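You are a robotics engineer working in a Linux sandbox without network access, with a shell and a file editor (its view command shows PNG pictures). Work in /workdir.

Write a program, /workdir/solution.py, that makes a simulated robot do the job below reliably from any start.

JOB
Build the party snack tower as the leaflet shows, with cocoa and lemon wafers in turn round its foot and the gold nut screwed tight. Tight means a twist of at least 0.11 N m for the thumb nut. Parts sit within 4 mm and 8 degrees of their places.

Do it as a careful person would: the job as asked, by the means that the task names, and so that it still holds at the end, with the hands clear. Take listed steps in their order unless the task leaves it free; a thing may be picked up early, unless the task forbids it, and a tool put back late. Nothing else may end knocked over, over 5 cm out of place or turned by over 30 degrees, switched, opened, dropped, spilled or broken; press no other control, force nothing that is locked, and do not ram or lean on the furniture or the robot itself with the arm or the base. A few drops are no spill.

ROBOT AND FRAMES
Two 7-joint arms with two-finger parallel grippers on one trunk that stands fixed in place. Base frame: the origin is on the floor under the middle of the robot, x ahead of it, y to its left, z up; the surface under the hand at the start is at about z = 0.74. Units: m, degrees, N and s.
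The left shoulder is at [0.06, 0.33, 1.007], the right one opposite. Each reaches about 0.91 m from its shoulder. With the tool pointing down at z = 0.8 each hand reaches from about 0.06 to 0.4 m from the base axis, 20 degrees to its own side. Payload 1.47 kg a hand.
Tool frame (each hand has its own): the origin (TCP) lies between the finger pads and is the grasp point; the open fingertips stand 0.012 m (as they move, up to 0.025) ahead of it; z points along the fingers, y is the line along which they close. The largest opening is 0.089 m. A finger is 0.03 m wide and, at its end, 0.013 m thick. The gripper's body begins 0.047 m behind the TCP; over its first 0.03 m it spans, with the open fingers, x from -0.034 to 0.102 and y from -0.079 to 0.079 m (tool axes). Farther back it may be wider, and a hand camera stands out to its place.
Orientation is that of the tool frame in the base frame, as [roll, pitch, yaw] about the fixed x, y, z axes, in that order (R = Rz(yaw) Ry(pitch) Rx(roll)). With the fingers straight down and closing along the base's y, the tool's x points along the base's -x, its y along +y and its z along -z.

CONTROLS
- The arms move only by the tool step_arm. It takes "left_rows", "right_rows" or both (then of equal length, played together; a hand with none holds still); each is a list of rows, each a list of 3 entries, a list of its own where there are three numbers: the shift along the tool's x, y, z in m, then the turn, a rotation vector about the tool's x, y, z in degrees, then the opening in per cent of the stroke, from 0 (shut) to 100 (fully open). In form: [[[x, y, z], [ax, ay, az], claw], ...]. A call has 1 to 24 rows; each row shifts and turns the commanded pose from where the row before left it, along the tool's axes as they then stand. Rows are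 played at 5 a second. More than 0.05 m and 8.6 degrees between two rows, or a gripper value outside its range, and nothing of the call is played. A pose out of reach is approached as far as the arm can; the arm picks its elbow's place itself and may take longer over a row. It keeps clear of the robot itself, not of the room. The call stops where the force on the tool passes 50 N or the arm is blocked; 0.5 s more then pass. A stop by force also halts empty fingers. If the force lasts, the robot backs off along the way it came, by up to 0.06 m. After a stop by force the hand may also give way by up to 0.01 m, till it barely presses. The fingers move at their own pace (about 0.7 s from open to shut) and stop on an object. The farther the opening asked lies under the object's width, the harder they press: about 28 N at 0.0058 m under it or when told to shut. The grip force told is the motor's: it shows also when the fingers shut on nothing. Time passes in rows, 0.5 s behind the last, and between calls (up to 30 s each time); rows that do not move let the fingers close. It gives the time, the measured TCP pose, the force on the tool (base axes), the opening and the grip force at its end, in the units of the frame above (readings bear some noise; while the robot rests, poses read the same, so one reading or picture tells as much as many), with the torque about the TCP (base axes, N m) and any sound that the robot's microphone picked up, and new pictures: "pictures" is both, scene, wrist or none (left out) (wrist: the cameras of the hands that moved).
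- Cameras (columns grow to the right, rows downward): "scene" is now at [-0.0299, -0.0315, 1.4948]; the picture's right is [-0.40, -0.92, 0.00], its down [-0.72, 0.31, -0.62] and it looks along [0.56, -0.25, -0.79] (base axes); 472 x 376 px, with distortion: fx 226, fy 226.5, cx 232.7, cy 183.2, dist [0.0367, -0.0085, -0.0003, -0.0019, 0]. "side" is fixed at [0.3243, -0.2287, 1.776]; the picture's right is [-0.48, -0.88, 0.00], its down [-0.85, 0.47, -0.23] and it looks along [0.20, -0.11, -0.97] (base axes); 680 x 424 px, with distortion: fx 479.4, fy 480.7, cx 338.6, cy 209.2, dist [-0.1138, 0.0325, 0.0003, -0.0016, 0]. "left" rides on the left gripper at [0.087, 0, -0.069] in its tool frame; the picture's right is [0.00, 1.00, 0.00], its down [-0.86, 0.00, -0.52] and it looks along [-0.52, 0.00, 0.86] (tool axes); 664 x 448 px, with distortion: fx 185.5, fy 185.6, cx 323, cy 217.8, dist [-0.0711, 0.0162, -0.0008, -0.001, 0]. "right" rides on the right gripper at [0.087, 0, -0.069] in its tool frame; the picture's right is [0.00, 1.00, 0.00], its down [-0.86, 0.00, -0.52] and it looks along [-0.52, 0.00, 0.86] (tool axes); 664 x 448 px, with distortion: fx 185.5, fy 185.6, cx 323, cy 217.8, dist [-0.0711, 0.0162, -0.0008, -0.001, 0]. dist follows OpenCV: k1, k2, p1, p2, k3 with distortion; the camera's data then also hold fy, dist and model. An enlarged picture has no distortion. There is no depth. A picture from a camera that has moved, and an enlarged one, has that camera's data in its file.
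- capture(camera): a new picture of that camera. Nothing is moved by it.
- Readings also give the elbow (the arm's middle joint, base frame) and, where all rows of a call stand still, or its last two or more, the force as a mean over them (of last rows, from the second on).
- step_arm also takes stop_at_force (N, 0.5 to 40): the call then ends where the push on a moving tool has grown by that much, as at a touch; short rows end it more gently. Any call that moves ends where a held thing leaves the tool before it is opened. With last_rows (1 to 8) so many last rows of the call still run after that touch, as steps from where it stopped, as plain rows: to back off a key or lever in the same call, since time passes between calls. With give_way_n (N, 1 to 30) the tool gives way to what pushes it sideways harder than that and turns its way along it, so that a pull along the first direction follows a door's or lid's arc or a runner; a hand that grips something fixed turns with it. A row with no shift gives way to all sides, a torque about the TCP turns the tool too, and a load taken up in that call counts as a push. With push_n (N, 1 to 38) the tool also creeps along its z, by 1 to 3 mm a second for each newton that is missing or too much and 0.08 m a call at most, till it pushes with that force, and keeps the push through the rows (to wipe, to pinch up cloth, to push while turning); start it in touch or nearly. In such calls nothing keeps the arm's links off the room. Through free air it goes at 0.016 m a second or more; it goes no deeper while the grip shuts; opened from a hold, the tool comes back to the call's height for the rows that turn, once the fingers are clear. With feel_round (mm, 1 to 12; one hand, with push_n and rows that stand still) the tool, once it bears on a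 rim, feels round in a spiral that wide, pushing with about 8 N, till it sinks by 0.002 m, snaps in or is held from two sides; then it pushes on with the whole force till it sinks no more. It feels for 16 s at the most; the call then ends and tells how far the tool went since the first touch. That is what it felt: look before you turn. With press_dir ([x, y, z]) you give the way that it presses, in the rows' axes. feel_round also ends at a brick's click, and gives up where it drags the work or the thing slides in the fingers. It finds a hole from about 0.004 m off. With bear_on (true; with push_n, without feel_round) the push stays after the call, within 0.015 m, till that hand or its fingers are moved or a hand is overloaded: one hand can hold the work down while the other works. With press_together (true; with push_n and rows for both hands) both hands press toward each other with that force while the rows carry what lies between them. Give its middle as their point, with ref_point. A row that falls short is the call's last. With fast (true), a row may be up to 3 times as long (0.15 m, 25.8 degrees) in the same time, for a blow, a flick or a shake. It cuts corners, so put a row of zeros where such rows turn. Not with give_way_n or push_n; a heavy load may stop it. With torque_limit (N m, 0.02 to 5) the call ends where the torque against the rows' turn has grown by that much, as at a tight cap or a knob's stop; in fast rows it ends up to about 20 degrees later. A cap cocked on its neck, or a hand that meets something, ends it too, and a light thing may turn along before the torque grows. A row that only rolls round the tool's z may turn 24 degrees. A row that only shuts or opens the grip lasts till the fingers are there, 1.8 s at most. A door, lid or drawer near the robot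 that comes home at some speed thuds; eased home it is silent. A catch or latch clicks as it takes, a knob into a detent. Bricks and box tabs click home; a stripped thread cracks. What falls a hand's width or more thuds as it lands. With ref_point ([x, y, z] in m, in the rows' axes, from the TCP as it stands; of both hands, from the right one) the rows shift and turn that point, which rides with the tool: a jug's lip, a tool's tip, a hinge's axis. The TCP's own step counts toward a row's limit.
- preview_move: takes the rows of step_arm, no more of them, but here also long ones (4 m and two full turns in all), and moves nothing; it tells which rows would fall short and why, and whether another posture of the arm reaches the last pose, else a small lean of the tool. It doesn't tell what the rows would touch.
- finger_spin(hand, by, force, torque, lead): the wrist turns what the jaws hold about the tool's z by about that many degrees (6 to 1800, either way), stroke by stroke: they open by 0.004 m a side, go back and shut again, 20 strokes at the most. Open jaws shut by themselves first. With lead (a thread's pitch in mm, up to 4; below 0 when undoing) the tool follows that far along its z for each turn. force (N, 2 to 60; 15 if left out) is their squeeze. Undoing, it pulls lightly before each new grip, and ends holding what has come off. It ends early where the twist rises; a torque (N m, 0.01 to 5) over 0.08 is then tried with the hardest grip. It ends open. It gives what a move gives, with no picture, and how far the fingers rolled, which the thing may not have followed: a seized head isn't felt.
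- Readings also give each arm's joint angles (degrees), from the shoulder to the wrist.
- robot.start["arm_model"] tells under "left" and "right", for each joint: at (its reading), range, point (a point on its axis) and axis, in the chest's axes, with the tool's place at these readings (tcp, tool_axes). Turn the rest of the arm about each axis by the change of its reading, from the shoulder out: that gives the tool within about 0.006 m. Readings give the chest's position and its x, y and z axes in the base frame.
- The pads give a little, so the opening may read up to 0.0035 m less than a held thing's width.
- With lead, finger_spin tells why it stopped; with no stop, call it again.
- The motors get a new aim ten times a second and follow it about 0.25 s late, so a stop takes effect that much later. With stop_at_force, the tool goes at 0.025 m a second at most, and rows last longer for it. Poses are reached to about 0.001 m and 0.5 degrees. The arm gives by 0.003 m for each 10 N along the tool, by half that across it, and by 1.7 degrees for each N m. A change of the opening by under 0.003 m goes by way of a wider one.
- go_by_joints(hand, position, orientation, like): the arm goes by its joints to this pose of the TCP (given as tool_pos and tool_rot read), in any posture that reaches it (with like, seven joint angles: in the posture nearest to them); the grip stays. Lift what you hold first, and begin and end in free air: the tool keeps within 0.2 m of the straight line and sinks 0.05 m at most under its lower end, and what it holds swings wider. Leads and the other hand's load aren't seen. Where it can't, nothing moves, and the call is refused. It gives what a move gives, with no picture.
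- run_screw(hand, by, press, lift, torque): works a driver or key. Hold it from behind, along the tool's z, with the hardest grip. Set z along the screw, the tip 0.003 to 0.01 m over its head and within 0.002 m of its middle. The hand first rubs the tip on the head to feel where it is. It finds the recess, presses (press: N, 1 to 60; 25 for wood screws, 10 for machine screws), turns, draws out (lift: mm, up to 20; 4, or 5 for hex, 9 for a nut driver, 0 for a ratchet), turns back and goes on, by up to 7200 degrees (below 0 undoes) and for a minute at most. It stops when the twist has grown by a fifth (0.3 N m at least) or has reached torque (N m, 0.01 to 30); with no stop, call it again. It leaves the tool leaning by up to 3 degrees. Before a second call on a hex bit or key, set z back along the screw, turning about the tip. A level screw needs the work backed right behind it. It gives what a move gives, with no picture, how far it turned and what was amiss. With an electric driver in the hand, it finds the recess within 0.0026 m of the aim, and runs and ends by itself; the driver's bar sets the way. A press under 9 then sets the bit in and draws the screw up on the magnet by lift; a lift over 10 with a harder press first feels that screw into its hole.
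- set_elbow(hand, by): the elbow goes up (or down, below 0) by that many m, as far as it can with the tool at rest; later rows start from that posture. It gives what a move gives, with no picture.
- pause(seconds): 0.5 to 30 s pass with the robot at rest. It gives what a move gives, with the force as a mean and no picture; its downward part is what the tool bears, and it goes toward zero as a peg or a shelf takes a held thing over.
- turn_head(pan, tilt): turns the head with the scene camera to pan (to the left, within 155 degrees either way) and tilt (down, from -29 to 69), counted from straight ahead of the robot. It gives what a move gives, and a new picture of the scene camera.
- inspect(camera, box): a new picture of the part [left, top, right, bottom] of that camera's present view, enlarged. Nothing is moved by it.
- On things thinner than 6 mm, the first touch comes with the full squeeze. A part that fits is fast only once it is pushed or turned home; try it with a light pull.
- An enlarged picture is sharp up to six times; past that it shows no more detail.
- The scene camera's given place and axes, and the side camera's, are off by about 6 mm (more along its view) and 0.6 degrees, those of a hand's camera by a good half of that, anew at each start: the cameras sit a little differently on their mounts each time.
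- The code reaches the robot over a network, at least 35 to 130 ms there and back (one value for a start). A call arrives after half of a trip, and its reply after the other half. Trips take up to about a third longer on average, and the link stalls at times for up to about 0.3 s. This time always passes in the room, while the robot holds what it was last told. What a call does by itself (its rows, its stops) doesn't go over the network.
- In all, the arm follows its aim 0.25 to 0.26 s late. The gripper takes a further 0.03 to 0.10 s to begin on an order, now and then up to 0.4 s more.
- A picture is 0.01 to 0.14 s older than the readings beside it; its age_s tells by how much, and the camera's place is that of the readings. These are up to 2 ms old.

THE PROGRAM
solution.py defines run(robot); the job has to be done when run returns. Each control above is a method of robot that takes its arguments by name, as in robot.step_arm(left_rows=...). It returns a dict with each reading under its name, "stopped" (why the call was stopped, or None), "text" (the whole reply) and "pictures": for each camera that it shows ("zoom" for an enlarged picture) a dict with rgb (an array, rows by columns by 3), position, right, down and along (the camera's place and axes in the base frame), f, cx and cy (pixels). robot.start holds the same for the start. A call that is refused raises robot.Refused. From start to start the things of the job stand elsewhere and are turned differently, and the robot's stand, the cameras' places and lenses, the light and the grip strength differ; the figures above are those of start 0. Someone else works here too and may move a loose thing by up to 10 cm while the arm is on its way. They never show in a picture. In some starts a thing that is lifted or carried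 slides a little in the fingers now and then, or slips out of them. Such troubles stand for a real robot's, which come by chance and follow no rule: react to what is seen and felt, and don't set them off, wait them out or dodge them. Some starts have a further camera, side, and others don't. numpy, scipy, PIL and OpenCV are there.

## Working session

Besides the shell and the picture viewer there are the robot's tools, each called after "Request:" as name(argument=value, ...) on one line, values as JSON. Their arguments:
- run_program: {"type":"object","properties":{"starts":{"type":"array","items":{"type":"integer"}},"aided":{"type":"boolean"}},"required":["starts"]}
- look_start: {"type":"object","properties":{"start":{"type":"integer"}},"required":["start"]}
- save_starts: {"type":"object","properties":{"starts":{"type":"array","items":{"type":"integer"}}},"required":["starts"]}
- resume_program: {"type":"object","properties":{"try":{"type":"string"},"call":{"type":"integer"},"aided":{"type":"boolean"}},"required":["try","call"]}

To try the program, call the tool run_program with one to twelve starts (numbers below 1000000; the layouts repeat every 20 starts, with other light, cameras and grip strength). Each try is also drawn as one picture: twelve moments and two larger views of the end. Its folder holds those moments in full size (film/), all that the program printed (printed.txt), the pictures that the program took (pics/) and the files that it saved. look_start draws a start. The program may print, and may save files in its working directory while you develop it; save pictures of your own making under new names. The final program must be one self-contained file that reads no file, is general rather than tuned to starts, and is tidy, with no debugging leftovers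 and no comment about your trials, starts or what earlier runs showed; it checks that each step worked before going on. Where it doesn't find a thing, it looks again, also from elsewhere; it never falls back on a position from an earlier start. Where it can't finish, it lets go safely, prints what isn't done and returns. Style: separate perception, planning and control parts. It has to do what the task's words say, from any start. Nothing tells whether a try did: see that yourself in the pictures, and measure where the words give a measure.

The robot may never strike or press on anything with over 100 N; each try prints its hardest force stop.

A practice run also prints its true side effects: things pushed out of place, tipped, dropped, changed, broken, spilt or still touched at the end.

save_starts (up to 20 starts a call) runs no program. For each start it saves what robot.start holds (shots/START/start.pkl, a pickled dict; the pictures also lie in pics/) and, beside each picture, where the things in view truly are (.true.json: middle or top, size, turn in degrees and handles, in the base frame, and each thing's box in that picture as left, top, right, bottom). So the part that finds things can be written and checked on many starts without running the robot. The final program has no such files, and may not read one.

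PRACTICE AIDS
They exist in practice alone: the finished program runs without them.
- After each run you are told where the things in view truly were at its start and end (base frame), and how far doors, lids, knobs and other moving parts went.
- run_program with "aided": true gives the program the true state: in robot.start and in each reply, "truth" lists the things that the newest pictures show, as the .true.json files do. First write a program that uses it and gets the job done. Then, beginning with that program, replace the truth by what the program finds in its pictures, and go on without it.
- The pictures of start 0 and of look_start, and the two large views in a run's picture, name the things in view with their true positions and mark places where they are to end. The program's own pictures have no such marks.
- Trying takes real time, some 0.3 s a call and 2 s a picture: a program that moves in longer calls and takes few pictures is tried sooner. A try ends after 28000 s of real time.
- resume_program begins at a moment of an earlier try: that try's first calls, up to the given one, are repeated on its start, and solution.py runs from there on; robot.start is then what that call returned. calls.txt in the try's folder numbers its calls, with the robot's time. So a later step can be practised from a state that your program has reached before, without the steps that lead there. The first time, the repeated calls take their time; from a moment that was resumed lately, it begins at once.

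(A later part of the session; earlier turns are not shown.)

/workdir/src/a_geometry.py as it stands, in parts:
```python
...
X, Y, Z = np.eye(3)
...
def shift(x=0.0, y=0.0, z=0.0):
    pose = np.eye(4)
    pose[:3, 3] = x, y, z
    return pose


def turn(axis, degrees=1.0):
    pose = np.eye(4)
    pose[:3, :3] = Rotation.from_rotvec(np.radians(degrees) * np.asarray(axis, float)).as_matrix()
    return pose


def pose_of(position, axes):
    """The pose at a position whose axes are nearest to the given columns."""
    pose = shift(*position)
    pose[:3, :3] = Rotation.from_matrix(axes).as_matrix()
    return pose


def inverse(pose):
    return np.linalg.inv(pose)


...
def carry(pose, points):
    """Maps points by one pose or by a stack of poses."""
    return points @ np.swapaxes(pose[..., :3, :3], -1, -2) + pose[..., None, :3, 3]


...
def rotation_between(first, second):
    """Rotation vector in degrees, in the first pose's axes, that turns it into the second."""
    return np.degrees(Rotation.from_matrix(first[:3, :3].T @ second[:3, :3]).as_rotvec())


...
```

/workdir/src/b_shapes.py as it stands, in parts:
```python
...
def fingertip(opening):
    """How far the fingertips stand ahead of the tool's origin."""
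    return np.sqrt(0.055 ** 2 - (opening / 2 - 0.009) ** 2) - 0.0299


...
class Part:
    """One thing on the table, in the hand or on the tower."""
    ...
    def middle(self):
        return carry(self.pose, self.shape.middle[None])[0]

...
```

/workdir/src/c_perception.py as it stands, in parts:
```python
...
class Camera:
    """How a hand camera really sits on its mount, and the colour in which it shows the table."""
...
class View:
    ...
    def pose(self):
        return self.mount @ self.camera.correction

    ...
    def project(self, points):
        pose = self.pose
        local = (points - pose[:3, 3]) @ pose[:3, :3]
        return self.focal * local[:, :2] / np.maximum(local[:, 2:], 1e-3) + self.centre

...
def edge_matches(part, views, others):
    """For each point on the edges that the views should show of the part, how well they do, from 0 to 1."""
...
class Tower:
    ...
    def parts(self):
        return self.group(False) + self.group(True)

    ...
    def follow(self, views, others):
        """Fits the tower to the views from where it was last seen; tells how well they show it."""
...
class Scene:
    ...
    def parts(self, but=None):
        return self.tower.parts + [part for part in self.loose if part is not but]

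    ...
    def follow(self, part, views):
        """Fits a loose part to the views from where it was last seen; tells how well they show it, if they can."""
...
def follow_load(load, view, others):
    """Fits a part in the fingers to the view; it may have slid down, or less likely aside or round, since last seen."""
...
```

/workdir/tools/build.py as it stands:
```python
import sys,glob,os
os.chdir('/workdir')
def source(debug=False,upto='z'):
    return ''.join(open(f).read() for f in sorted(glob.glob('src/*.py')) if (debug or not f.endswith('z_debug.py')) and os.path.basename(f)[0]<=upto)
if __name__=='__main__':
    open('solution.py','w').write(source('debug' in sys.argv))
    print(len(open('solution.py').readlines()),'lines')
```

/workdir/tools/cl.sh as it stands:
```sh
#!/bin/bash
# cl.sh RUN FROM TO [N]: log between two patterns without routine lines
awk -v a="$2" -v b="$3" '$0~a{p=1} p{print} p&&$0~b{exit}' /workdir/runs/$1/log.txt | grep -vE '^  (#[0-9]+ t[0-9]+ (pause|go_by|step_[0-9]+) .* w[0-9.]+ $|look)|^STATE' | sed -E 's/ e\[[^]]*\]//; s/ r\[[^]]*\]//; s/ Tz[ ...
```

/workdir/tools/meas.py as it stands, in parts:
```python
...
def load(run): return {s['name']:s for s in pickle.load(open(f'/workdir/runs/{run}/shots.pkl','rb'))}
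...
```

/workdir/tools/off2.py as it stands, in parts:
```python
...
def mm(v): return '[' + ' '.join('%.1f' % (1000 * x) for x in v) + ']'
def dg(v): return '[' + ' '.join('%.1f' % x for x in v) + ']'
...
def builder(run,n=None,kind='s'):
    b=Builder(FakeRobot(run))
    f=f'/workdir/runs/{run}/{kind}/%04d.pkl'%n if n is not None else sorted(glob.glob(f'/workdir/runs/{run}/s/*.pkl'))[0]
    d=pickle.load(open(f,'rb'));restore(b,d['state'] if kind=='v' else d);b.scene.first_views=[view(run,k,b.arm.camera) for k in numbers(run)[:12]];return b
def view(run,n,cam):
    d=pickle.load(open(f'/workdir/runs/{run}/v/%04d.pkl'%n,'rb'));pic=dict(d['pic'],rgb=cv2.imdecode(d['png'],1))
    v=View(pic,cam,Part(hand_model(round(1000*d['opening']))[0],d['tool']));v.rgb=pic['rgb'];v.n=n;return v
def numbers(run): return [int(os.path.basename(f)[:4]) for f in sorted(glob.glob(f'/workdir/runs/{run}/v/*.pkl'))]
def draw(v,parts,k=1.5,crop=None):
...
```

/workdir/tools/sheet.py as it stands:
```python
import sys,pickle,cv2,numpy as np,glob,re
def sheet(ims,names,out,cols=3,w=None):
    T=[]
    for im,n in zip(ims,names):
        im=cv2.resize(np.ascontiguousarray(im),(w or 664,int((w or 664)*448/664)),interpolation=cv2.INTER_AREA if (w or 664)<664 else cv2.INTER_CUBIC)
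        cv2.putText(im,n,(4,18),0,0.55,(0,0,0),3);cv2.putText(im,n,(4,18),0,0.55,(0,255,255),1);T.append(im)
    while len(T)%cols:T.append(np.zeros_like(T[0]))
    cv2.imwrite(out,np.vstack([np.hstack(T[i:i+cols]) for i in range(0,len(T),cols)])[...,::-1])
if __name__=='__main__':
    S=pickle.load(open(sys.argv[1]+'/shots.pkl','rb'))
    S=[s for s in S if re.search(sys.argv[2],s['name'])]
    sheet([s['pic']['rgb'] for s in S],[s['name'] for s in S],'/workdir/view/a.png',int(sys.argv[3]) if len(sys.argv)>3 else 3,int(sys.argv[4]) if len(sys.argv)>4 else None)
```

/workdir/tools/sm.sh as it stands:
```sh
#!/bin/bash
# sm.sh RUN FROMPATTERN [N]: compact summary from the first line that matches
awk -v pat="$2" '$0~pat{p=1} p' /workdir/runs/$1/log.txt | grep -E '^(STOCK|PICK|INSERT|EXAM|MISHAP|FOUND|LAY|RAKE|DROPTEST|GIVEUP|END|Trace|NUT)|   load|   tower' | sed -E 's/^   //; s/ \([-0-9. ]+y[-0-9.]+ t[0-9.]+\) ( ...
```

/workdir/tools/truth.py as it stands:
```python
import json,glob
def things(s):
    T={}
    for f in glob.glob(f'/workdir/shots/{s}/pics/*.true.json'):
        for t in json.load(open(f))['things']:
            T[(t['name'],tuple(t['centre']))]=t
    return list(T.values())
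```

```bash
cd /workdir && tools/sm.sh 026_start36 'DROPTEST mint' 200 | grep -vE 'INSERT roll|EXAM roll True' | cut -c1-200 | head -70; echo =====; tools/cl.sh 026_start30 'PICK nut' 'EXAM nut' 90 | cut -c1-110
```

```text
DROPTEST roll 0.12 0.65
MISHAP #517 the roll has slipped out of the fingers
tower 62 [0.3 0.1 -0.2] lean [0.3 -0.2 0.4]; FOUND roll (438.0 -324.2 748.5 y141.4 t90.0)86 2
FOUND holder (540.2 -414.7 738.7 y90.1 t0.0)47 2
STOCK missing [] 18s
FOUND holder 5
STOCK missing ['holder'] 10s
tower 58 [-0.0 0.4 -0.4] lean [0.3 -0.2 0.6]; FOUND holder (540.1 -415.0 738.7 y90.1 t0.0)51 4
STOCK missing [] 12s
FOUND holder 7
STOCK missing ['holder'] 14s
tower 57 [-0.1 0.2 -0.4] lean [0.2 -0.1 0.5]; FOUND holder (540.1 -414.9 738.7 y90.1 t0.0)42 8
STOCK missing [] 13s
FOUND holder 11
STOCK missing ['holder'] 15s
tower 51 [0.1 -0.2 -0.3] lean [0.2 -0.1 0.6]; FOUND holder (540.0 -414.9 738.7 y89.9 t0.0)45 8
STOCK missing [] 13s
FOUND holder 11
STOCK missing ['holder'] 15s
tower 52 [-0.0 0.2 -0.1] lean [0.2 -0.1 0.5]; FOUND holder (539.9 -415.0 738.7 y90.1 t0.0)42 8
STOCK missing [] 11s
FOUND holder 11
STOCK missing ['holder'] 12s
PICK roll tool (465.4 -584.0 813.2 y179.7 t180.0) w 0.02 True
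PICK roll tool (478.5 -55.5 813.2 y29.7 t180.0) w 0.02 True
PICK roll tool (532.7 -513.0 813.2 y-105.4 t180.0) w 0.02 True
PICK roll tool (306.1 -339.3 812.7 y2.5 t165.0) w 0.02 True
PICK roll tool (480.9 -266.6 770.6 y27.7 t118.9) w 0.02 True
MISHAP #720 the hand met something on its way to the roll
tower 55 [-0.1 -0.3 -0.2] lean [0.2 -0.0 0.5]; FOUND roll (437.9 -324.1 748.5 y141.3 t90.0)78 2
FOUND holder (539.9 -415.2 738.7 y90.0 t0.0)41 2
STOCK missing [] 21s
FOUND holder 5
STOCK missing ['holder'] 10s
tower 59 [-0.1 0.1 0.0] lean [0.2 -0.0 0.6]; FOUND holder (540.0 -415.1 738.7 y90.0 t0.0)52 4
STOCK missing [] 10s
FOUND holder 7
STOCK missing ['holder'] 9s
tower 57 [-0.1 0.2 -0.5] lean [0.2 -0.0 0.7]; FOUND holder (540.0 -414.9 738.7 y89.9 t0.0)53 8
STOCK missing [] 9s
FOUND holder 11
STOCK missing ['holder'] 11s
tower 52 [0.1 0.0 -0.1] lean [0.2 -0.0 0.8]; FOUND holder (539.8 -414.8 738.7 y90.0 t0.0)45 8
STOCK missing [] 9s
FOUND holder 11
STOCK missing ['holder'] 10s
tower 51 [0.0 0.1 -0.1] lean [0.2 -0.0 0.7]; FOUND holder (539.8 -414.9 738.7 y90.0 t0.0)46 8
STOCK missing [] 9s
FOUND holder 11
STOCK missing ['holder'] 9s
PICK roll tool (479.2 -272.0 769.9 y-128.4 t150.0) w 0.02 True
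PICK roll tool (646.3 -452.7 812.7 y-104.5 t165.0) w 0.02 True
PICK small collar tool (499.6 133.3 785.6 y-179.2 t180.0) w 0.002 True
load 87 [0.5 0.1 -0.1] [-0.4 -0.1 -0.4]; tower 49 [0.1 0.1 0.0] lean [0.1 0.1 0.5]; load 91 [0.0 0.1 0.3] [-0.0 0.1 -0.0]; tower 46 [0.0 0.1 -0.1] lean [0.1 0.1 0.6]; INSERT small collar True calls 7 
tower 53 [0.1 -0.2 -0.3] lean [0.1 0.1 0.4]; EXAM small collar True [-0.1 -0.1 -0.9] tilt 0.1
PICK star tool (539.8 -449.6 823.5 y-90.5 t180.0) w 0.008 True
DROPTEST star 0.10 0.00
MISHAP #903 the star has slipped out of the fingers
tower 64 [-0.1 0.0 -0.3] lean [0.5 -0.0 0.2]; FOUND holder 2
FOUND star (540.1 -462.2 767.2 y17.0 t106.8)67 2
STOCK missing ['holder'] 66s
FOUND holder 5
FOUND star (540.0 -462.0 768.4 y17.5 t106.9)69 5
STOCK missing ['holder'] 68s
tower 64 [-0.1 0.2 -0.1] lean [0.4 -0.0 -0.0]; FOUND holder 4
STOCK missing ['holder'] 8s
tower 57 [-0.1 0.5 -0.5] lean [0.3 0.1 0.4]; FOUND holder 8
STOCK missing ['holder'] 9s
tower 54 [-0.0 -0.1 -0.4] lean [0.3 0.1 0.4]; FOUND holder 8
STOCK missing ['holder'] 9s
=====
PICK nut (601.8 -87.5 739.4 y-0.2 t0.0) tool (601.8 -87.5 781.1 y-105.2 t180.0) w 0.03 True
   check sma:74(1.4) min:67(1.0) min:60(0.5) nut:76(0.7)
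   load 70 moved [0.0 0.5 0.1] [-0.0 0.0 -0.0]
   tower 56 (462.4 -149.6 739.1 y25.5 t0.0) moved [0.3 0.3 0.3] lean [-0.2 -0.1 -0.6]
   load 74 moved [-0.0 -0.3 -0.7] [0.0 0.0 0.0]
   tower 57 (462.3 -149.5 738.9 y25.5 t0.0) moved [-0.1 0.1 0.1] lean [-0.2 -0.1 -0.6]
SEAT (461.8 -149.3 911.9 y-20.1 t0.2) tool (462.3 -148.7 953.9 y-125.1 t179.8)
  #329 t582 step_6 z0.9670 F[0.4, 0.2, 1.4] w0.0286 STOP 
  #332 t586 step_7 z0.9671 F[-0.1, -0.2, 1.0] w0.0286 STOP 
  #335 t591 step_7 z0.9670 F[-0.8, 0.5, -0.3] w0.0286 STOP 
  #338 t594 step_7 z0.9671 F[0.2, 1.4, 0.2] w0.0286 STOP 
  #341 t598 step_7 z0.9668 F[-0.6, 0.4, 0.6] w0.0286 STOP 
  #344 t603 step_7 z0.9670 F[0.2, -0.7, 0.0] w0.0286 STOP 
  #347 t608 step_7 z0.9670 F[-0.4, 0.1, 0.6] w0.0286 STOP 
  #350 t612 step_7 z0.9671 F[-1.3, -0.5, 0.0] w0.0286 STOP 
  #353 t616 step_7 z0.9671 F[0.2, 0.8, 0.4] w0.0286 STOP 
  #356 t620 step_7 z0.9668 F[0.3, -1.1, 0.6] w0.0286 STOP 
  #359 t624 step_7 z0.9668 F[0.4, -0.1, 1.4] w0.0286 STOP 
  #362 t629 step_7 z0.9668 F[-0.3, 1.0, -0.4] w0.0286 STOP 
  #365 t634 step_7 z0.9670 F[-0.2, -0.3, 1.2] w0.0286 STOP 
INSERT nut False calls 44 [2.5 6.9 16.5]
MISHAP #366 the nut does not go in
   load 70 moved [0.0 -0.0 0.2] [0.0 -0.0 0.0]
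   tower 56 (462.4 -149.8 739.1 y25.5 t0.0) moved [0.1 -0.3 0.3] lean [-0.1 -0.1 -0.6]
   load 75 moved [0.0 -0.1 0.0] [-0.0 -0.0 0.0]
   tower 56 (462.5 -149.7 739.1 y25.7 t0.0) moved [0.1 0.1 0.3] lean [-0.1 -0.2 -0.7]
SEAT (462.0 -149.6 912.1 y175.0 t0.2) tool (461.4 -150.3 954.3 y70.0 t179.8)
  #380 t657 step_6 z0.9665 F[0.4, 0.1, -0.5] w0.0286 STOP 
  #383 t661 step_7 z0.9669 F[-1.4, -0.3, 0.4] w0.0286 STOP 
  #386 t665 step_7 z0.9669 F[-0.3, -0.1, -0.7] w0.0286 STOP 
  #389 t670 step_7 z0.9666 F[0.4, 0.3, -0.1] w0.0286 STOP 
  #392 t674 step_7 z0.9672 F[0.2, 0.0, 0.3] w0.0286 STOP 
  #395 t678 step_7 z0.9670 F[-0.2, 0.4, 0.9] w0.0286 STOP 
  #398 t683 step_7 z0.9669 F[-0.9, -0.5, 0.5] w0.0286 STOP 
  #401 t687 step_7 z0.9670 F[0.0, 0.8, -0.3] w0.0286 STOP 
  #404 t691 step_7 z0.9670 F[-0.3, 0.5, 0.6] w0.0286 STOP 
  #407 t696 step_7 z0.9670 F[0.1, 0.3, 0.2] w0.0286 STOP 
  #410 t700 step_7 z0.9664 F[-0.2, -0.4, -0.3] w0.0286 STOP 
  #413 t704 step_7 z0.9670 F[0.5, 0.3, -0.4] w0.0286 STOP 
  #416 t710 step_7 z0.9672 F[0.1, -0.3, 0.6] w0.0286 STOP 
INSERT nut False calls 43 [2.2 6.8 16.9]
MISHAP #417 the nut does not go in
LAY (404.0 -694.0 738.8 y-150.0 t0.0) 0s
   load 78 moved [1.0 -0.4 -0.2] [-0.0 -0.1 0.0]
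  #423 t722 step_14 z0.7819 F[-0.4, -0.5, 0.3] w0.0286 STOP 
   tower 75 (462.6 -149.2 738.7 y25.5 t0.0) moved [0.0 0.5 -0.1] lean [-0.1 -0.2 -0.7]
   check sma:--(0.0) min:78(0.2) min:66(0.5) min:70(1.0) min:73(0.4) min:--(0.0) min:--(0.0) hol:69(0.3) sta:7
STOCK missing [] 1s
PICK nut (404.1 -694.4 738.8 y-150.0 t0.0) tool (404.1 -694.4 780.6 y30.0 t180.0) w 0.03 True
   check nut:75(0.3)
   load 68 moved [0.0 0.2 0.3] [0.0 0.0 0.0]
   tower 56 (462.6 -149.5 739.1 y25.6 t0.0) moved [0.0 -0.3 0.3] lean [-0.1 -0.1 -0.7]
   load 69 moved [0.0 -0.1 -0.2] [0.0 -0.0 0.0]
   tower 56 (462.5 -149.4 739.1 y25.6 t0.0) moved [-0.1 0.0 0.3] lean [-0.1 -0.1 -0.7]
SEAT (462.1 -149.4 912.2 y-95.0 t0.2) tool (462.1 -147.8 954.5 y85.0 t179.9)
  #454 t766 step_7 z0.9618 F[-0.4, 0.6, 0.6] w0.0298 STOP 
INSERT nut True calls 7 [0.4 0.3 7.3]
  #455 t806 finge z0.9595 F[0.3, -0.7, -0.9] w0.0448 J7 120 fingers rolled: 720.0 | strokes: 5
  #457 t853 finge z0.9573 F[0.2, 0.5, -0.4] w0.0451 J7 149 fingers rolled: 720.0 | strokes: 5
  #459 t898 finge z0.9549 F[0.6, -0.2, -0.2] w0.0439 J7 150 fingers rolled: 720.0 | strokes: 5
  #461 t916 finge z0.9552 F[-1.1, 0.1, 0.1] w0.0443 J7 -12 STOP fingers rolled: 12.0 | strokes: 2 | stopped: t
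   tower 56 (462.7 -148.9 739.1 y26.2 t0.0) moved [0.2 0.5 0.3] lean [-0.1 -0.1 -0.7]
   fits nut 71 69 27 (463.0 -148.7 913.0 y25.6 t0.4)
EXAM nut True [0.5 -0.1 0.6] tilt 0.3
```

```bash
cd /workdir && grep -n -A12 'PICK mint roll (4[0-9.]* -3[0-9.]* 748' runs/026_start36/log.txt | head -13 | cut -c1-150; tools/sm.sh 026_start36 'MISHAP #903' 300 | grep -vE 'holder' | cut -c1-220 | head -40; for r in runs/0{17,18,22,23,25,26}*; do awk '/^PICK nut/{p=1} p&&/^SEAT/{getline; w=$0; sub(/.* w0/,"w0",w); printf "%s ", substr(w,1,8)} p&&/^INSERT nut/{printf "%s %s | ", $3, $5}' $r/log.txt; done
```

```text
1056:PICK mint roll (437.9 -324.4 748.5 y141.8 t90.0) tool (480.9 -266.6 770.6 y27.7 t118.9) w 0.02 True
1057-  #712 t1641 step_5 z1.0823 e[0.6 -0.4 0.1] r[0.0 0.0 0.0] F[0.0, 0.2, 0.0] Tz0.02 w0.0263 
1058-  #713 t1643 go_by z0.8989 e[0.5 -0.1 0.2] r F[0.2, 0.0, 0.2] Tz0.03 w0.0263 
1059-  #714 t1645 step_6 z0.8729 e[-0.3 -0.5 -0.8] r[0.1 0.2 -0.2] F[0.0, -0.4, 0.0] Tz0.05 w0.0263 
1060-  #715 t1646 step_1 z0.8734 e[-0.0 -0.4 -0.3] r[0.1 -0.1 -0.1] F[-0.2, 0.1, -0.9] Tz0.04 w0.0326 
1061-  #716 t1647 pause z0.8734 e[-0.0 -0.3 -0.3] r[0.1 -0.1 -0.1] F[-0.8, 0.0, -0.8] Tz0.01 w0.0326 
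1062-  look #717 f267
1063-   check sta:73(1.0) min:61(2.3)
1064-  #718 t1649 step_1 z0.8733 e[-0.1 0.8 -0.1] r[0.2 -0.1 -0.1] F[-0.8, -0.6, -0.5] Tz0.02 w0.0326 
1065-  #719 t1653 step_20 z0.7922 e[0.7 1.3 18.6] r[0.2 0.0 -0.1] F[-0.6, 0.2, 0.1] Tz0.02 w0.0326 STOP 
1066-  #720 t1656 step_13 z0.8913 e[-0.9 -1.4 -0.9] r[-0.1 0.0 0.0] F[0.1, 0.2, -0.3] Tz0.02 w0.0326 
1067-MISHAP #720 the hand met something on its way to the mint roll
1068-STATE 720 t1656
MISHAP #903 the star has slipped out of the fingers
FOUND star (540.1 -462.2 767.2 y17.0 t106.8)67 2
FOUND star (540.0 -462.0 768.4 y17.5 t106.9)69 5
PICK star tool (549.9 -486.2 782.0 y105.1 t161.1) w 0.008 True
MISHAP #969 the hand met something on its way to the star
FOUND star (540.3 -461.3 764.6 y16.5 t103.9)67 2
STOCK missing [] 64s
FOUND star (540.2 -462.1 768.7 y17.6 t107.1)69 8
STOCK missing [] 9s
PICK star tool (550.1 -486.4 782.3 y-74.9 t161.0) w 0.008 True
MISHAP #1053 the hand met something on its way to the star
FOUND star (540.2 -461.6 765.9 y16.9 t105.2)66 2
FOUND star (540.1 -462.0 768.6 y17.6 t106.9)67 5
STOCK missing [] 8s
PICK star tool (552.0 -496.3 775.2 y97.5 t127.5) w 0.008 True
LAY (313.1 -733.0 742.5 y90.0 t90.0) 0s
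load 76 [-0.4 -0.0 0.6] [0.0 -0.0 -0.1]; PICK star tool (351.2 -733.0 765.3 y-0.0 t125.0) w 0.008 True
MISHAP #1144 the hand met something on its way to the star
FOUND star (312.8 -732.5 742.5 y90.5 t90.0)65 2
PICK star tool (351.1 -732.4 765.3 y-179.5 t125.0) w 0.008 True
load 74 [-0.4 0.2 -0.6] [0.0 -0.0 0.0]; tower 51 [-1.0 -0.5 0.8] lean [0.2 0.1 0.1]; load 65 [0.8 -0.2 -0.3] [0.1 0.0 -0.1]; tower 49 [0.7 0.1 0.6] lean [0.3 -0.1 0.1]; INSERT star True calls 4 [0.1 0.4 5.2]
tower 54 [0.3 0.4 0.5] lean [0.2 0.0 -0.2]; EXAM star False [-4.3 -2.6 10.5] tilt 5.7
tower 54 [0.1 0.1 0.1] lean [0.2 0.0 -0.0]; EXAM star not seen
MISHAP #1229 the star does not sit right
tower 59 [-0.2 -0.0 -0.0] lean [0.2 0.1 0.0]; EXAM star not seen
FOUND star 2
FOUND star 4
FOUND star 8
FOUND star 8
FOUND star 8
MISHAP #1286 no star is to be found
FOUND star 2
FOUND star 4
FOUND star 8
STOCK missing ['star'] 69s
FOUND star 11
FOUND star 8
STOCK missing ['star'] 68s
FOUND star 11
FOUND star 8
w0.0300  True 6 | w0.0193  w0.0196  w0.0200  w0.0195  w0.0195  w0.0195  w0.0200  w0.0196  w0.0034  w0.0080  w0.0301  True 6 | w0.0295  True 6 | w0.0194  w0.0199  w0.0192  w0.0298  True 4 | w0.0200  w0.0195  w0.0199  w0.0199  w0.0195  w0.0198  w0.0033  w0.0080  w0.0301  True 4 | w0.0198  w0.0193  w0.0200  w0.0202  w0.0201  w0.0203  w0.0037  w0.0082  w0.0295  True 4 | w0.0197  w0.0195  w0.0195  w0.0197  w0.0197  w0.0196  w0.0035  w0.0079  w0.0298  True 4 | w0.0200  w0.0199  w0.0200  w0.0201  w0.0194  w0.0196  w0.0037  w0.0082  w0.0301  True 6 | w0.0200  w0.0195  w0.0198  w0.0196  w0.0200  w0.0200  w0.0038  w0.0297  True 6 | w0.0200  w0.0194  w0.0199  w0.0200  w0.0198  w0.0196  w0.0036  w0.0080  w0.0299  True 4 | w0.0197  w0.0195  w0.0200  w0.0195  w0.0200  w0.0196  w0.0034  w0.0080  w0.0288  True 4 | w0.0199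  w0.0195  w0.0201  w0.0196  w0.0200  w0.0196  w0.0031  w0.0083  w0.0286  False 44 | w0.0286  False 43 | w0.0298  True 7 | w0.0195  w0.0201  w0.0196  w0.0199  w0.0198  w0.0199  w0.0036  w0.0079  w0.0300  True 6 | w0.0197  w0.0200  w0.0199  w0.0199  w0.0200  w0.0202  w0.0037  w0.0080  w0.0301  True 7 | w0.0197  w0.0199  w0.0199  w0.0196  w0.0201  w0.0192  w0.0033  w0.0077  w0.0296  True 4 | w0.0202  w0.0197  w0.0202  w0.0197  w0.0197  w0.0199  w0.0037  w0.0080  
```

```bash
cd /workdir && export OMP_NUM_THREADS=1 && grep -n 'look #' runs/026_start38/log.txt | awk '{print $3}' | tr '\n' ' ' | grep -o '#5[5-8][0-9]' | tr '\n' ' '; awk '/^PICK nut/{p=1} p&&/look #/{printf "%s ", $2; n++} n>8{exit}' runs/026_start30/log.txt; sed -n '/^PICK nut/,/#341/p' runs/026_start30/log.txt | cut -c1-100 | tail -22; ls runs/026_start38/o | tail -60 | head -30 | tr '\n' ' '
```

```text
#551 #554 #558 #566 #570 #578 #582 #585 #588 #310 #318 #322 #370 #374 #421 #429 #432 #436   look #789 f303
   tower 50 (461.9 -149.1 738.5 y25.2 t0.0) moved [0.5 -0.2 -0.3] lean [-0.1 0.2 -0.8]
   fits mint roll 67 44 38 (445.4 -110.9 891.2 y114.3 t0.5)
EXAM mint roll True [-0.1 -0.1 0.1] tilt 0.6
   fits mint roll 64 64 43 (419.6 -144.2 892.0 y174.1 t1.1)
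EXAM mint roll True [0.5 -0.3 0.8] tilt 1.0
   fits mint roll 65 65 32 (438.1 -183.0 891.6 y-125.5 t0.3)
EXAM mint roll True [0.1 0.5 0.3] tilt 0.2
   fits mint roll 65 42 40 (479.0 -187.5 891.3 y-65.8 t0.8)
EXAM mint roll True [0.0 -0.8 0.1] tilt 0.7
   fits mint roll 63 63 34 (504.0 -153.8 891.1 y-5.6 t1.0)
EXAM mint roll True [-0.1 -0.6 0.1] tilt 0.9
   fits mint roll 63 48 38 (484.2 -114.8 891.4 y54.4 t1.2)
EXAM mint roll True [-0.9 1.6 0.4] tilt 1.0
   fits small collar 65 63 62 60 57 56 55 51 19 (463.1 -148.1 891.1 y-35.5 t0.4)
EXAM small collar True [1.1 0.1 0.0] tilt 0.5
   fits star 67 37 23 (462.3 -148.8 929.3 y-36.0 t0.2)
EXAM star True [-0.0 -0.3 -1.0] tilt 0.4
  #790 t1665 go_by z1.0249 e[0.9 0.6 0.4] r F[0.0, 0.1, -0.3] Tz0.02 w0.0887 
  #791 t1666 pause z1.0244 e[0.4 0.1 -0.1] r[0.0 -0.2 -0.1] F[0.0, 0.7, -0.1] Tz-0.04 w0.0887 
  look #792 f256
END t1666
0588_tower.jpg 0597_tower.jpg 0600_stock.jpg 0603_stock.jpg 0603_tower.jpg 0606_stock.jpg 0609_stock.jpg 0609_tower.jpg 0612_stock.jpg 0615_stock.jpg 0618_stock.jpg 0621_stock.jpg 0624_stock.jpg 0627_stock.jpg 0627_tower.jpg 0630_stock.jpg 0633_stock.jpg 0636_stock.jpg 0639_stock.jpg 0642_stock.jpg 0645_stock.jpg 0645_tower.jpg 0648_stock.jpg 0648_tower.jpg 0651_stock.jpg 0654_stock.jpg 0657_stock.jpg 0660_stock.jpg 0663_stock.jpg 0666_stock.jpg 
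```

```bash
cd /workdir/tools && export OMP_NUM_THREADS=1 && grep -E '^  #(32[3-9]|33[0-9]|34[01]) ' ../runs/026_start30/log.txt | cut -c1-100; awk '/^PICK star \(31[0-9.]* -732/{p=1} p&&/look #/{printf "%s ", $2; n++} n>12{exit}' ../runs/026_start36/log.txt; cat > t42.py <<'E'
from off2 import *
# run:n[:r] -> crop round the load's foot (or the tower's top) with the load and the tower drawn
ims=[];names=[]
for a in sys.argv[1:]:
    run,n=a.split(':')[:2];n=int(n);r=int((a.split(':')+[110])[2])
    b=builder(run,n,'v');v=view(run,n,b.arm.camera);L=b.arm.load
    if L: s=follow_load(L,v,b.scene.parts())
    b.scene.tower.follow([v],b.scene.loose)
    c=carry(v.hand.pose@L.pose,0.3*L.shape.middle[None])[0] if L else np.r_[b.scene.tower.pose[:2,3],b.scene.tower.top]
    ims.append(draw(v,b.scene.tower.parts,k=2,crop=(c,r)));names.append(f'{run} {n}')
sheet(ims,names,'/workdir/view/a.png',3,500)
E
python3 t42.py 026_start38:566:170 026_start38:570:170 026_start38:578:170 026_start30:318:200 026_start30:322:220 026_start30:374:220
```

```text
  #323 t576 step_1 z0.9841 e[0.2 -0.1 0.2] r[0.2 0.0 0.0] F[1.2, 0.6, -0.5] Tz0.00 w0.0286 
  #324 t578 step_3 z0.9700 e[0.8 -0.6 0.1] r[-0.3 0.1 0.0] F[0.0, 0.0, 0.1] Tz0.01 w0.0286 
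  #325 t579 pause z0.9703 e[0.7 -0.6 0.4] r[-0.3 0.1 0.0] F[0.2, -0.3, -0.1] Tz0.01 w0.0286 
  #326 t579 step_1 z0.9695 e[0.3 1.0 -0.4] r[0.2 -0.1 0.0] F[0.8, 0.4, 0.5] Tz0.00 w0.0286 
  #327 t580 pause z0.9694 e[0.4 0.8 -0.5] r[0.2 -0.1 0.0] F[0.6, -0.3, -1.2] Tz-0.01 w0.0286 
  #328 t581 step_1 z0.9707 e[-0.9 -0.2 0.8] r[0.2 -0.1 0.0] F[-0.9, -0.5, 0.3] Tz0.01 w0.0286 
  #329 t582 step_6 z0.9670 e[-1.6 -0.4 15.1] r[0.2 -0.1 0.0] F[0.4, 0.2, 1.4] Tz0.01 w0.0286 STOP 
  #330 t584 step_3 z0.9700 e[0.1 1.1 -1.0] r[0.0 0.0 0.0] F[0.5, 0.6, -0.6] Tz0.03 w0.0286 
  #331 t585 step_4 z0.9711 e[0.6 -0.3 0.1] r[-0.3 0.1 0.1] F[0.5, 0.8, -1.0] Tz0.01 w0.0286 
  #332 t586 step_7 z0.9671 e[1.8 0.6 15.2] r[-0.3 0.1 0.0] F[-0.1, -0.2, 1.0] Tz-0.02 w0.0286 STOP 
  #333 t588 step_3 z0.9703 e[-0.7 0.0 -0.8] r[0.0 0.0 0.0] F[-0.2, 0.1, -1.3] Tz-0.03 w0.0286 
  #334 t589 step_6 z0.9699 e[-0.7 -1.4 -1.2] r[0.2 -0.1 0.0] F[0.2, -0.4, -0.3] Tz0.01 w0.0286 
  #335 t591 step_7 z0.9670 e[-0.9 0.0 15.1] r[0.2 0.0 0.0] F[-0.8, 0.5, -0.3] Tz0.00 w0.0286 STOP 
  #336 t592 step_3 z0.9702 e[-1.4 0.2 -0.8] r[-0.0 -0.1 0.0] F[-0.7, 0.1, -1.4] Tz-0.01 w0.0286 
  #337 t593 step_3 z0.9700 e[-0.7 0.0 -1.0] r[0.2 0.0 0.0] F[0.2, -0.4, 0.0] Tz-0.01 w0.0286 
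  #338 t594 step_7 z0.9671 e[0.0 0.1 15.2] r[-0.0 -0.4 0.0] F[0.2, 1.4, 0.2] Tz-0.02 w0.0286 STOP 
  #339 t595 step_3 z0.9717 e[0.5 -1.3 0.6] r[0.0 -0.1 0.0] F[-0.7, 0.2, 0.0] Tz-0.01 w0.0286 
  #340 t597 step_5 z0.9720 e[0.8 -1.0 0.9] r[0.1 0.1 0.0] F[0.2, -0.3, -1.3] Tz0.00 w0.0286 
  #341 t598 step_7 z0.9668 e[-0.7 -0.1 14.9] r[0.1 0.1 0.0] F[-0.6, 0.4, 0.6] Tz-0.04 w0.0286 STOP 
#1197 #1206 #1210 #1218 #1223 #1226 #1229 #1232 #1235 #1238 #1241 #1244 #1247 
```

View /workdir/view/a.png

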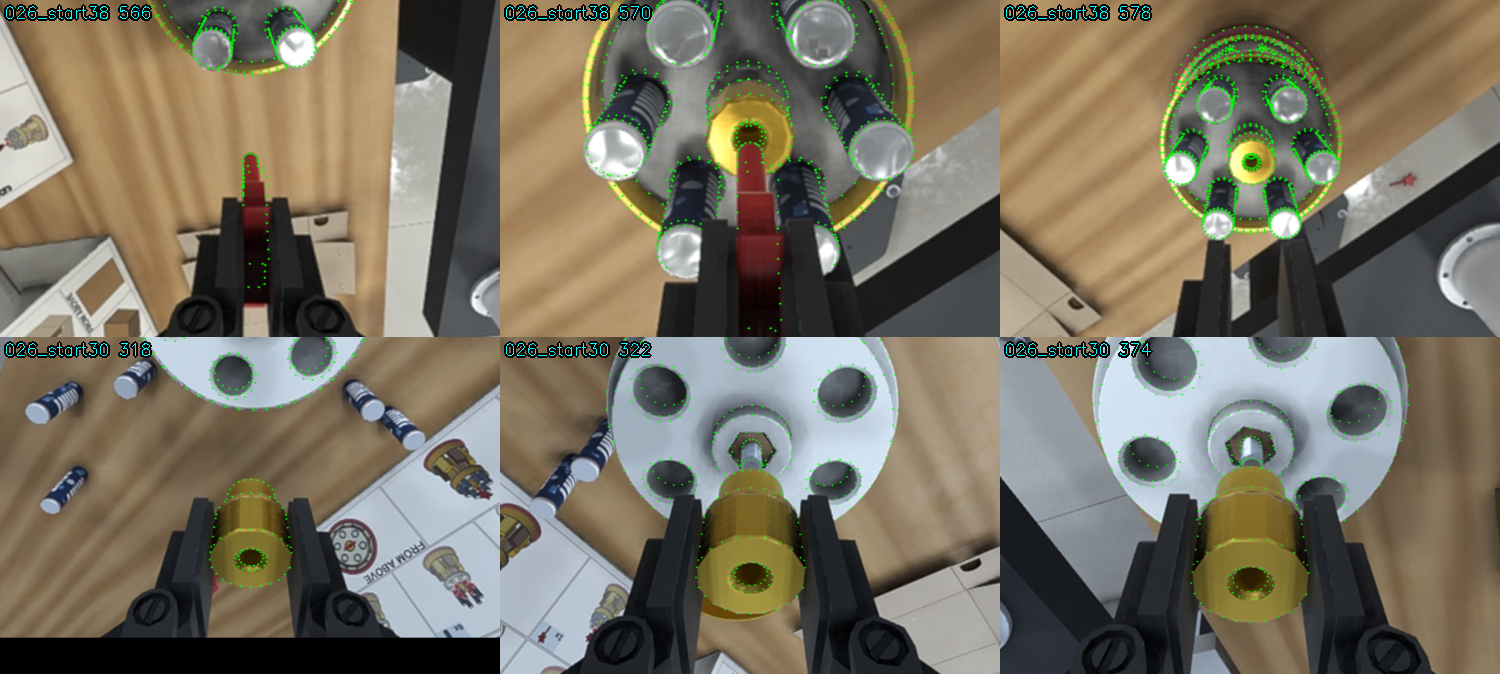

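```bash
cd /workdir/tools && export OMP_NUM_THREADS=1 && cat > t43.py <<'E'
from off2 import *
ims=[];names=[]
for a in sys.argv[1:]:
    run,n,n0=a.split(':');n=int(n)
    b=builder(run,n,'v');v=view(run,n,b.arm.camera);L=builder(run,int(n0),'v').arm.load
    tool=v.hand.pose;others=b.scene.parts();res=[]
    pads = pose_of(carry(tool, 0.018 * Z[None])[0], np.c_[np.cross(tool[:3, 1], Z), tool[:3, 1], Z])
    for dx in np.arange(-8,9,2):
      for dz in np.arange(-12,5,2):
        for sw in np.arange(-18,19,3):
            p=Part(L.shape,pads@shift(dx/1000,0,dz/1000)@turn(Y,sw)@inverse(pads)@tool@L.pose)
            m=edge_matches(p,[v],others);res.append((m.mean(),len(m),dx,dz,sw,p))
    res.sort(key=lambda r:-r[0]);print(a,[('%.0f'%(100*r[0]),*map(int,r[1:5])) for r in res[:10]])
    c=carry(tool@L.pose,0.9*L.shape.middle[None])[0]
    ims+=[draw(v,[],k=3,crop=(c,130))[:,230:550],draw(v,[Part(L.shape,tool@L.pose)],k=3,crop=(c,130))[:,230:550],draw(v,[res[0][-1]],k=3,crop=(c,130))[:,230:550]]
im=np.hstack(ims);cv2.imwrite('/workdir/view/a.png',cv2.resize(im,None,fx=.85,fy=.85,interpolation=cv2.INTER_AREA)[...,::-1])
E
grep -A12 'PICK star' ../runs/026_start37/log.txt | grep look | tail -2; python3 t43.py 026_start38:566:566 026_start37:$(awk '/^PICK star/{k++} k==2&&/^   load/{print n; exit} /look #/{n=substr($2,2)}' ../runs/026_start37/log.txt | awk '{print $1":"$1}')
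```

```text
  look #547 f281
  look #564 f276
026_start38:566:566 [('44', 59, 8, -8, 0), ('43', 59, 8, -8, -3), ('42', 58, 8, -4, 0), ('42', 56, 6, -4, -6), ('42', 59, 6, -4, 0), ('41', 58, 8, -6, 0), ('41', 59, 6, -6, -3), ('40', 57, 8, -6, -6), ('39', 60, 6, -8, -3), ('39', 58, 8, -6, -3)]
026_start37:571:571 [('77', 55, 2, -2, 0), ('73', 55, 0, 2, 0), ('72', 55, 0, 0, 0), ('69', 55, -2, 0, -3), ('68', 53, -2, 2, -6), ('67', 55, 0, 0, -3), ('67', 53, 0, 0, 3), ('67', 55, 0, 2, -3), ('67', 53, -2, 4, -6), ('66', 55, 0, -2, -3)]
```

View /workdir/view/a.png

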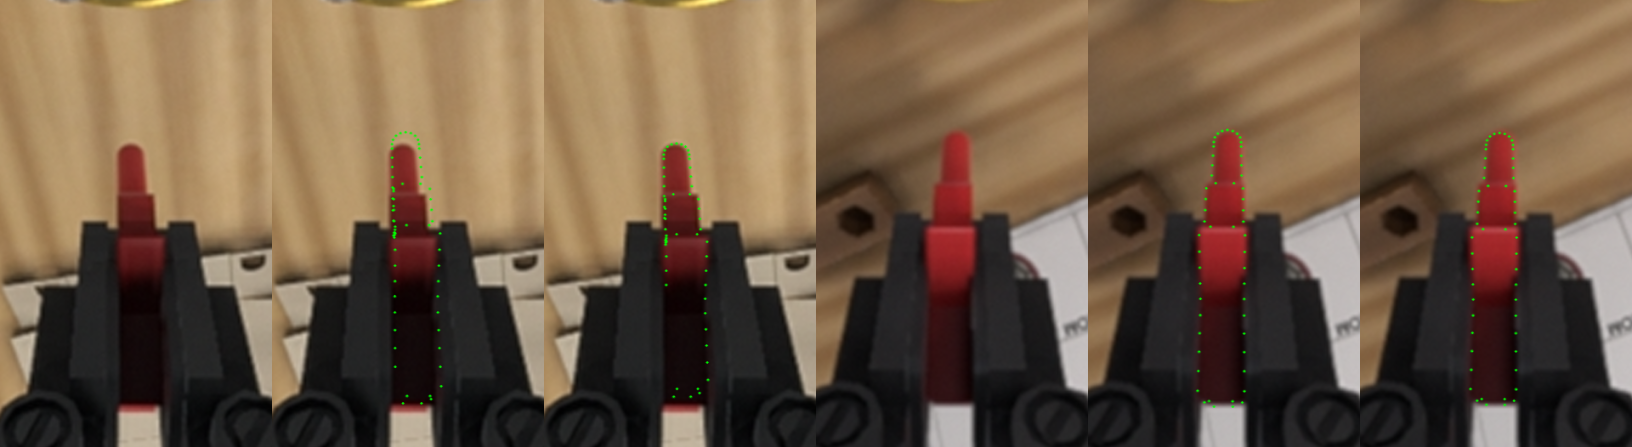

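```bash
cd /workdir/tools && export OMP_NUM_THREADS=1 && cat > t44.py <<'E'
from off2 import *
import re
# where the fingertips' far edge shows, against the model, for views with a roll or the star in hand
ims=[];names=[]
for run in sys.argv[1:]:
    out=[];k=0
    for n in numbers(run):
        d=pickle.load(open(f'/workdir/runs/{run}/v/%04d.pkl'%n,'rb'))
        if not d['state']['load'] or d['state']['load'][0] not in('mint roll','star','nut'): continue
        cam=Camera();cam.correction=d['state']['corr'];cam.wood=d['state']['wood'];v=view(run,n,cam)
        w=d['opening'];tip=fingertip(w);res=[]
        for side in (1,-1):
            p=carry(d['tool'],np.array([[0.015,side*(w/2+0.0035),tip],[0.016,side*(w/2+0.0035),tip]]));u,u2=v.project(p)
            ys=np.arange(-14,14,.25)*v.focal/280
            prof=np.mean([cv2.remap(v.image[...,0],np.c_[np.full(len(ys),u[0]+dx),u[1]+ys].astype(np.float32)[None],None,1)[0] for dx in (-2,0,2)],0)
            g=np.gradient(prof);i=g.argmin();res.append(ys[i]/(u2[1]-u[1]))
        out.append(res)
        if k==0: ims.append(draw(v,[],k=3,crop=(carry(d['tool'],np.array([[0.015,0,tip]]))[0],70)));names.append(run);k=1
    if out: print(run,len(out),np.median(out,0).round(2),np.percentile(out,[25,75]).round(2),mm(cam.correction[:3,3]),np.round(rotation_between(np.eye(4),cam.correction),2),'table %.1f'%(1000*d['state']['table']))
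E
python3 t44.py 017_start0 017_start15 017_start9 018_start0 022_start11 022_start12 022_start26 022_start29 023_start21 025_start28 025_start33 025_start34 026_start30 026_start36 026_start37 026_start38
```

```text
018_start0 24 [-0.13  0.13] [-0.39  0.13] [0.5 -1.1 3.2] [-0.43 -0.06 -0.25] table 739.0
022_start11 17 [0.12 0.  ] [-0.48  0.36] [-1.8 2.9 7.7] [-0.51 -0.25 -0.15] table 738.7
022_start12 16 [0.06 0.19] [-0.03  0.32] [-1.8 1.3 0.6] [ 0.04 -0.15  0.12] table 738.5
022_start26 17 [-0.26 -0.39] [-0.52  0.36] [0.8 2.6 -1.0] [ 0.2  -0.16 -0.38] table 739.3
022_start29 16 [1.02 0.89] [0.64 1.18] [0.7 1.1 2.6] [0.12 0.01 0.12] table 737.7
023_start21 15 [0.91 0.91] [0.65 1.14] [-3.4 -0.9 0.4] [ 0.   -0.33  0.24] table 737.7
025_start28 16 [-0.4  -0.53] [-0.66 -0.23] [-2.3 0.7 -2.5] [ 0.4   0.35 -0.24] table 738.9
025_start33 16 [-0.07 -0.39] [-0.52  0.13] [0.8 0.6 -1.2] [ 0.24 -0.07 -0.06] table 738.9
025_start34 16 [0.   0.07] [-0.27  0.13] [-3.2 -1.5 -1.1] [ 0.31 -0.11  0.06] table 738.8
026_start30 21 [-0.25 -0.13] [-0.47  0.09] [-0.2 1.9 2.7] [ 0.32  0.01 -0.33] table 738.8
026_start36 17 [-0.13  0.  ] [-0.38  0.13] [1.4 -2.7 5.2] [-0.07  0.13 -0.52] table 738.7
026_start37 16 [0.26 0.13] [-0.13  0.39] [2.1 4.2 -2.2] [ 0.09 -0.13 -0.24] table 738.9
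026_start38 16 [-0.72 -0.59] [-1.05 -0.4 ] [-4.5 3.7 -3.4] [0.06 0.01 0.03] table 739.7
```

```bash
cd /workdir/tools && export OMP_NUM_THREADS=1 && grep -A7 'PICK upper' ../runs/026_start3[0678]/log.txt -h | grep -E 'PICK' | cut -c1-110; for r in 30 36 37 38; do sed -n '/^PICK upper/,/^STATE/p' ../runs/026_start$r/log.txt | tail -5 | head -4 | cut -c1-100; done; cat > t45.py <<'E'
from off2 import *
import off2
_b=off2.best_of
for a in sys.argv[1:]:
    run,n=a.split(':');n=int(n)
    b=builder(run,n,'v');v=view(run,n,b.arm.camera);L=b.arm.load;T=v.hand.pose;P0=T@L.pose
    def bo(f):
        for x in f:
            p=x[2].pose;print('  %.2f %d'%x[:1].__add__((100*x[1],)),len(edge_matches(x[2],[v],b.scene.parts())),mm(T[:3,:3].T@(p-P0)[:3,3]),dg(T[:3,:3].T@P0[:3,:3]@rotation_between(P0,p)))
        return _b(f)
    off2.best_of=bo;print(a);follow_load(L,v,b.scene.parts())
E
python3 t45.py 026_start38:566
```

```text
PICK upper tier (634.8 -254.8 739.4 y30.0 t0.0) tool (634.8 -254.8 782.7 y-150.0 t180.0) w 0.032 True
PICK upper tier (532.3 -248.7 739.1 y35.1 t0.0) tool (532.3 -248.7 782.4 y-144.9 t180.0) w 0.032 True
PICK upper tier (585.2 -305.0 739.1 y90.0 t0.0) tool (585.2 -305.0 782.4 y-90.0 t180.0) w 0.032 True
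PICK upper tier (585.6 -304.6 739.6 y30.1 t0.0) tool (585.6 -304.6 782.9 y-149.9 t180.0) w 0.032 True
  #281 t502 step_18 z0.7849 e[-0.1 -0.0 -0.8] r[0.0 0.1 -0.2] F[0.0, -0.3, 0.3] Tz-0.02 w0.0450 
  #282 t503 step_6 z0.7814 e[0.2 0.9 4.1] r[0.0 0.1 -0.2] F[0.5, 0.0, 0.6] Tz-0.02 w0.0450 STOP 
  #283 t504 step_2 z0.7839 e[-0.4 -0.2 0.3] r[0.0 0.0 0.0] F[-0.1, -0.1, 0.8] Tz0.01 w0.0450 
  #284 t505 step_1 z0.7839 e[-0.3 -0.2 0.3] r[0.0 0.0 0.0] F[-0.1, 0.7, 0.4] Tz-0.05 w0.0321 
  #432 t883 step_18 z0.7849 e[0.5 1.3 -0.5] r[0.0 0.1 -0.2] F[0.7, 0.1, -0.2] Tz0.01 w0.0454 
  #433 t884 step_6 z0.7814 e[-0.1 0.3 4.4] r[0.0 0.1 -0.2] F[0.3, 0.6, -0.9] Tz0.01 w0.0454 STOP 
  #434 t885 step_2 z0.7840 e[-0.1 0.3 0.4] r[-0.0 -0.1 0.0] F[0.0, -0.1, 0.8] Tz0.01 w0.0454 
  #435 t887 step_1 z0.7840 e[0.2 0.4 0.4] r[-0.1 -0.1 -0.0] F[-0.4, 0.2, 2.4] Tz0.00 w0.0322 
  #253 t457 step_18 z0.7860 e[-0.1 -1.1 0.6] r[0.1 0.4 0.2] F[0.2, 0.3, 0.3] Tz-0.01 w0.0453 
  #254 t458 step_6 z0.7816 e[0.6 -0.8 4.6] r[0.1 0.4 0.1] F[-0.2, 0.3, 1.2] Tz0.01 w0.0453 STOP 
  #255 t459 step_2 z0.7842 e[-1.2 0.5 0.4] r[0.0 0.0 0.0] F[-0.5, -0.3, 0.5] Tz-0.04 w0.0453 
  #256 t461 step_1 z0.7844 e[-1.1 0.4 0.6] r[-0.0 0.0 0.1] F[-0.7, 0.8, 2.1] Tz0.00 w0.0320 
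  #264 t477 step_18 z0.7866 e[-0.3 0.4 0.7] r[0.1 0.1 0.0] F[0.6, -1.0, 0.7] Tz0.00 w0.0452 
  #265 t478 step_6 z0.7815 e[-0.2 0.3 4.0] r[0.1 0.1 0.0] F[0.3, 0.3, 0.0] Tz0.03 w0.0452 STOP 
  #266 t479 step_2 z0.7836 e[-0.1 0.1 -0.1] r[0.0 0.0 0.0] F[-0.5, 0.2, 0.0] Tz0.00 w0.0452 
  #267 t481 step_1 z0.7838 e[0.0 0.1 0.1] r[-0.1 0.0 -0.0] F[1.0, -1.5, -0.6] Tz-0.01 w0.0320 
026_start38:566
  0.17 43 55 [-0.0 -0.8 -0.0] [0.0 -0.0 -0.1]
  0.14 41 58 [0.0 -0.8 3.1] [0.1 -0.0 -0.2]
  0.13 40 60 [0.0 -0.8 5.9] [0.0 -0.0 -0.2]
  0.17 45 63 [0.0 -0.8 9.1] [0.0 -0.0 -0.3]
  0.15 43 64 [0.0 -0.7 11.8] [0.0 -0.0 -0.3]
  0.19 47 66 [0.1 -0.8 16.0] [0.0 0.0 -0.0]
  0.16 46 56 [0.6 -0.8 0.1] [0.0 -0.0 -0.1]
  0.20 60 50 [-3.3 -0.8 -1.6] [0.1 -1.2 -0.2]
  0.13 48 53 [-8.7 -0.6 -0.8] [-0.1 -8.5 -0.3]
  0.09 42 59 [11.5 -0.9 -0.9] [0.1 10.8 -0.2]
  -0.02 24 31 [-28.8 -0.6 -6.6] [0.0 -26.7 -0.3]
  0.08 40 63 [26.8 -0.9 -4.1] [-0.0 24.2 -0.2]
  0.11 46 63 [0.8 -0.9 7.5] [0.1 -0.1 -0.2]
  0.21 61 61 [-8.3 -0.6 7.1] [-0.2 -9.1 -0.1]
  0.10 43 61 [12.0 -1.0 4.8] [0.4 11.5 -0.1]
  0.05 34 39 [-28.1 -0.9 1.2] [-0.0 -26.3 0.0]
  0.10 44 73 [30.4 -0.9 -0.1] [0.2 27.3 -0.1]
```

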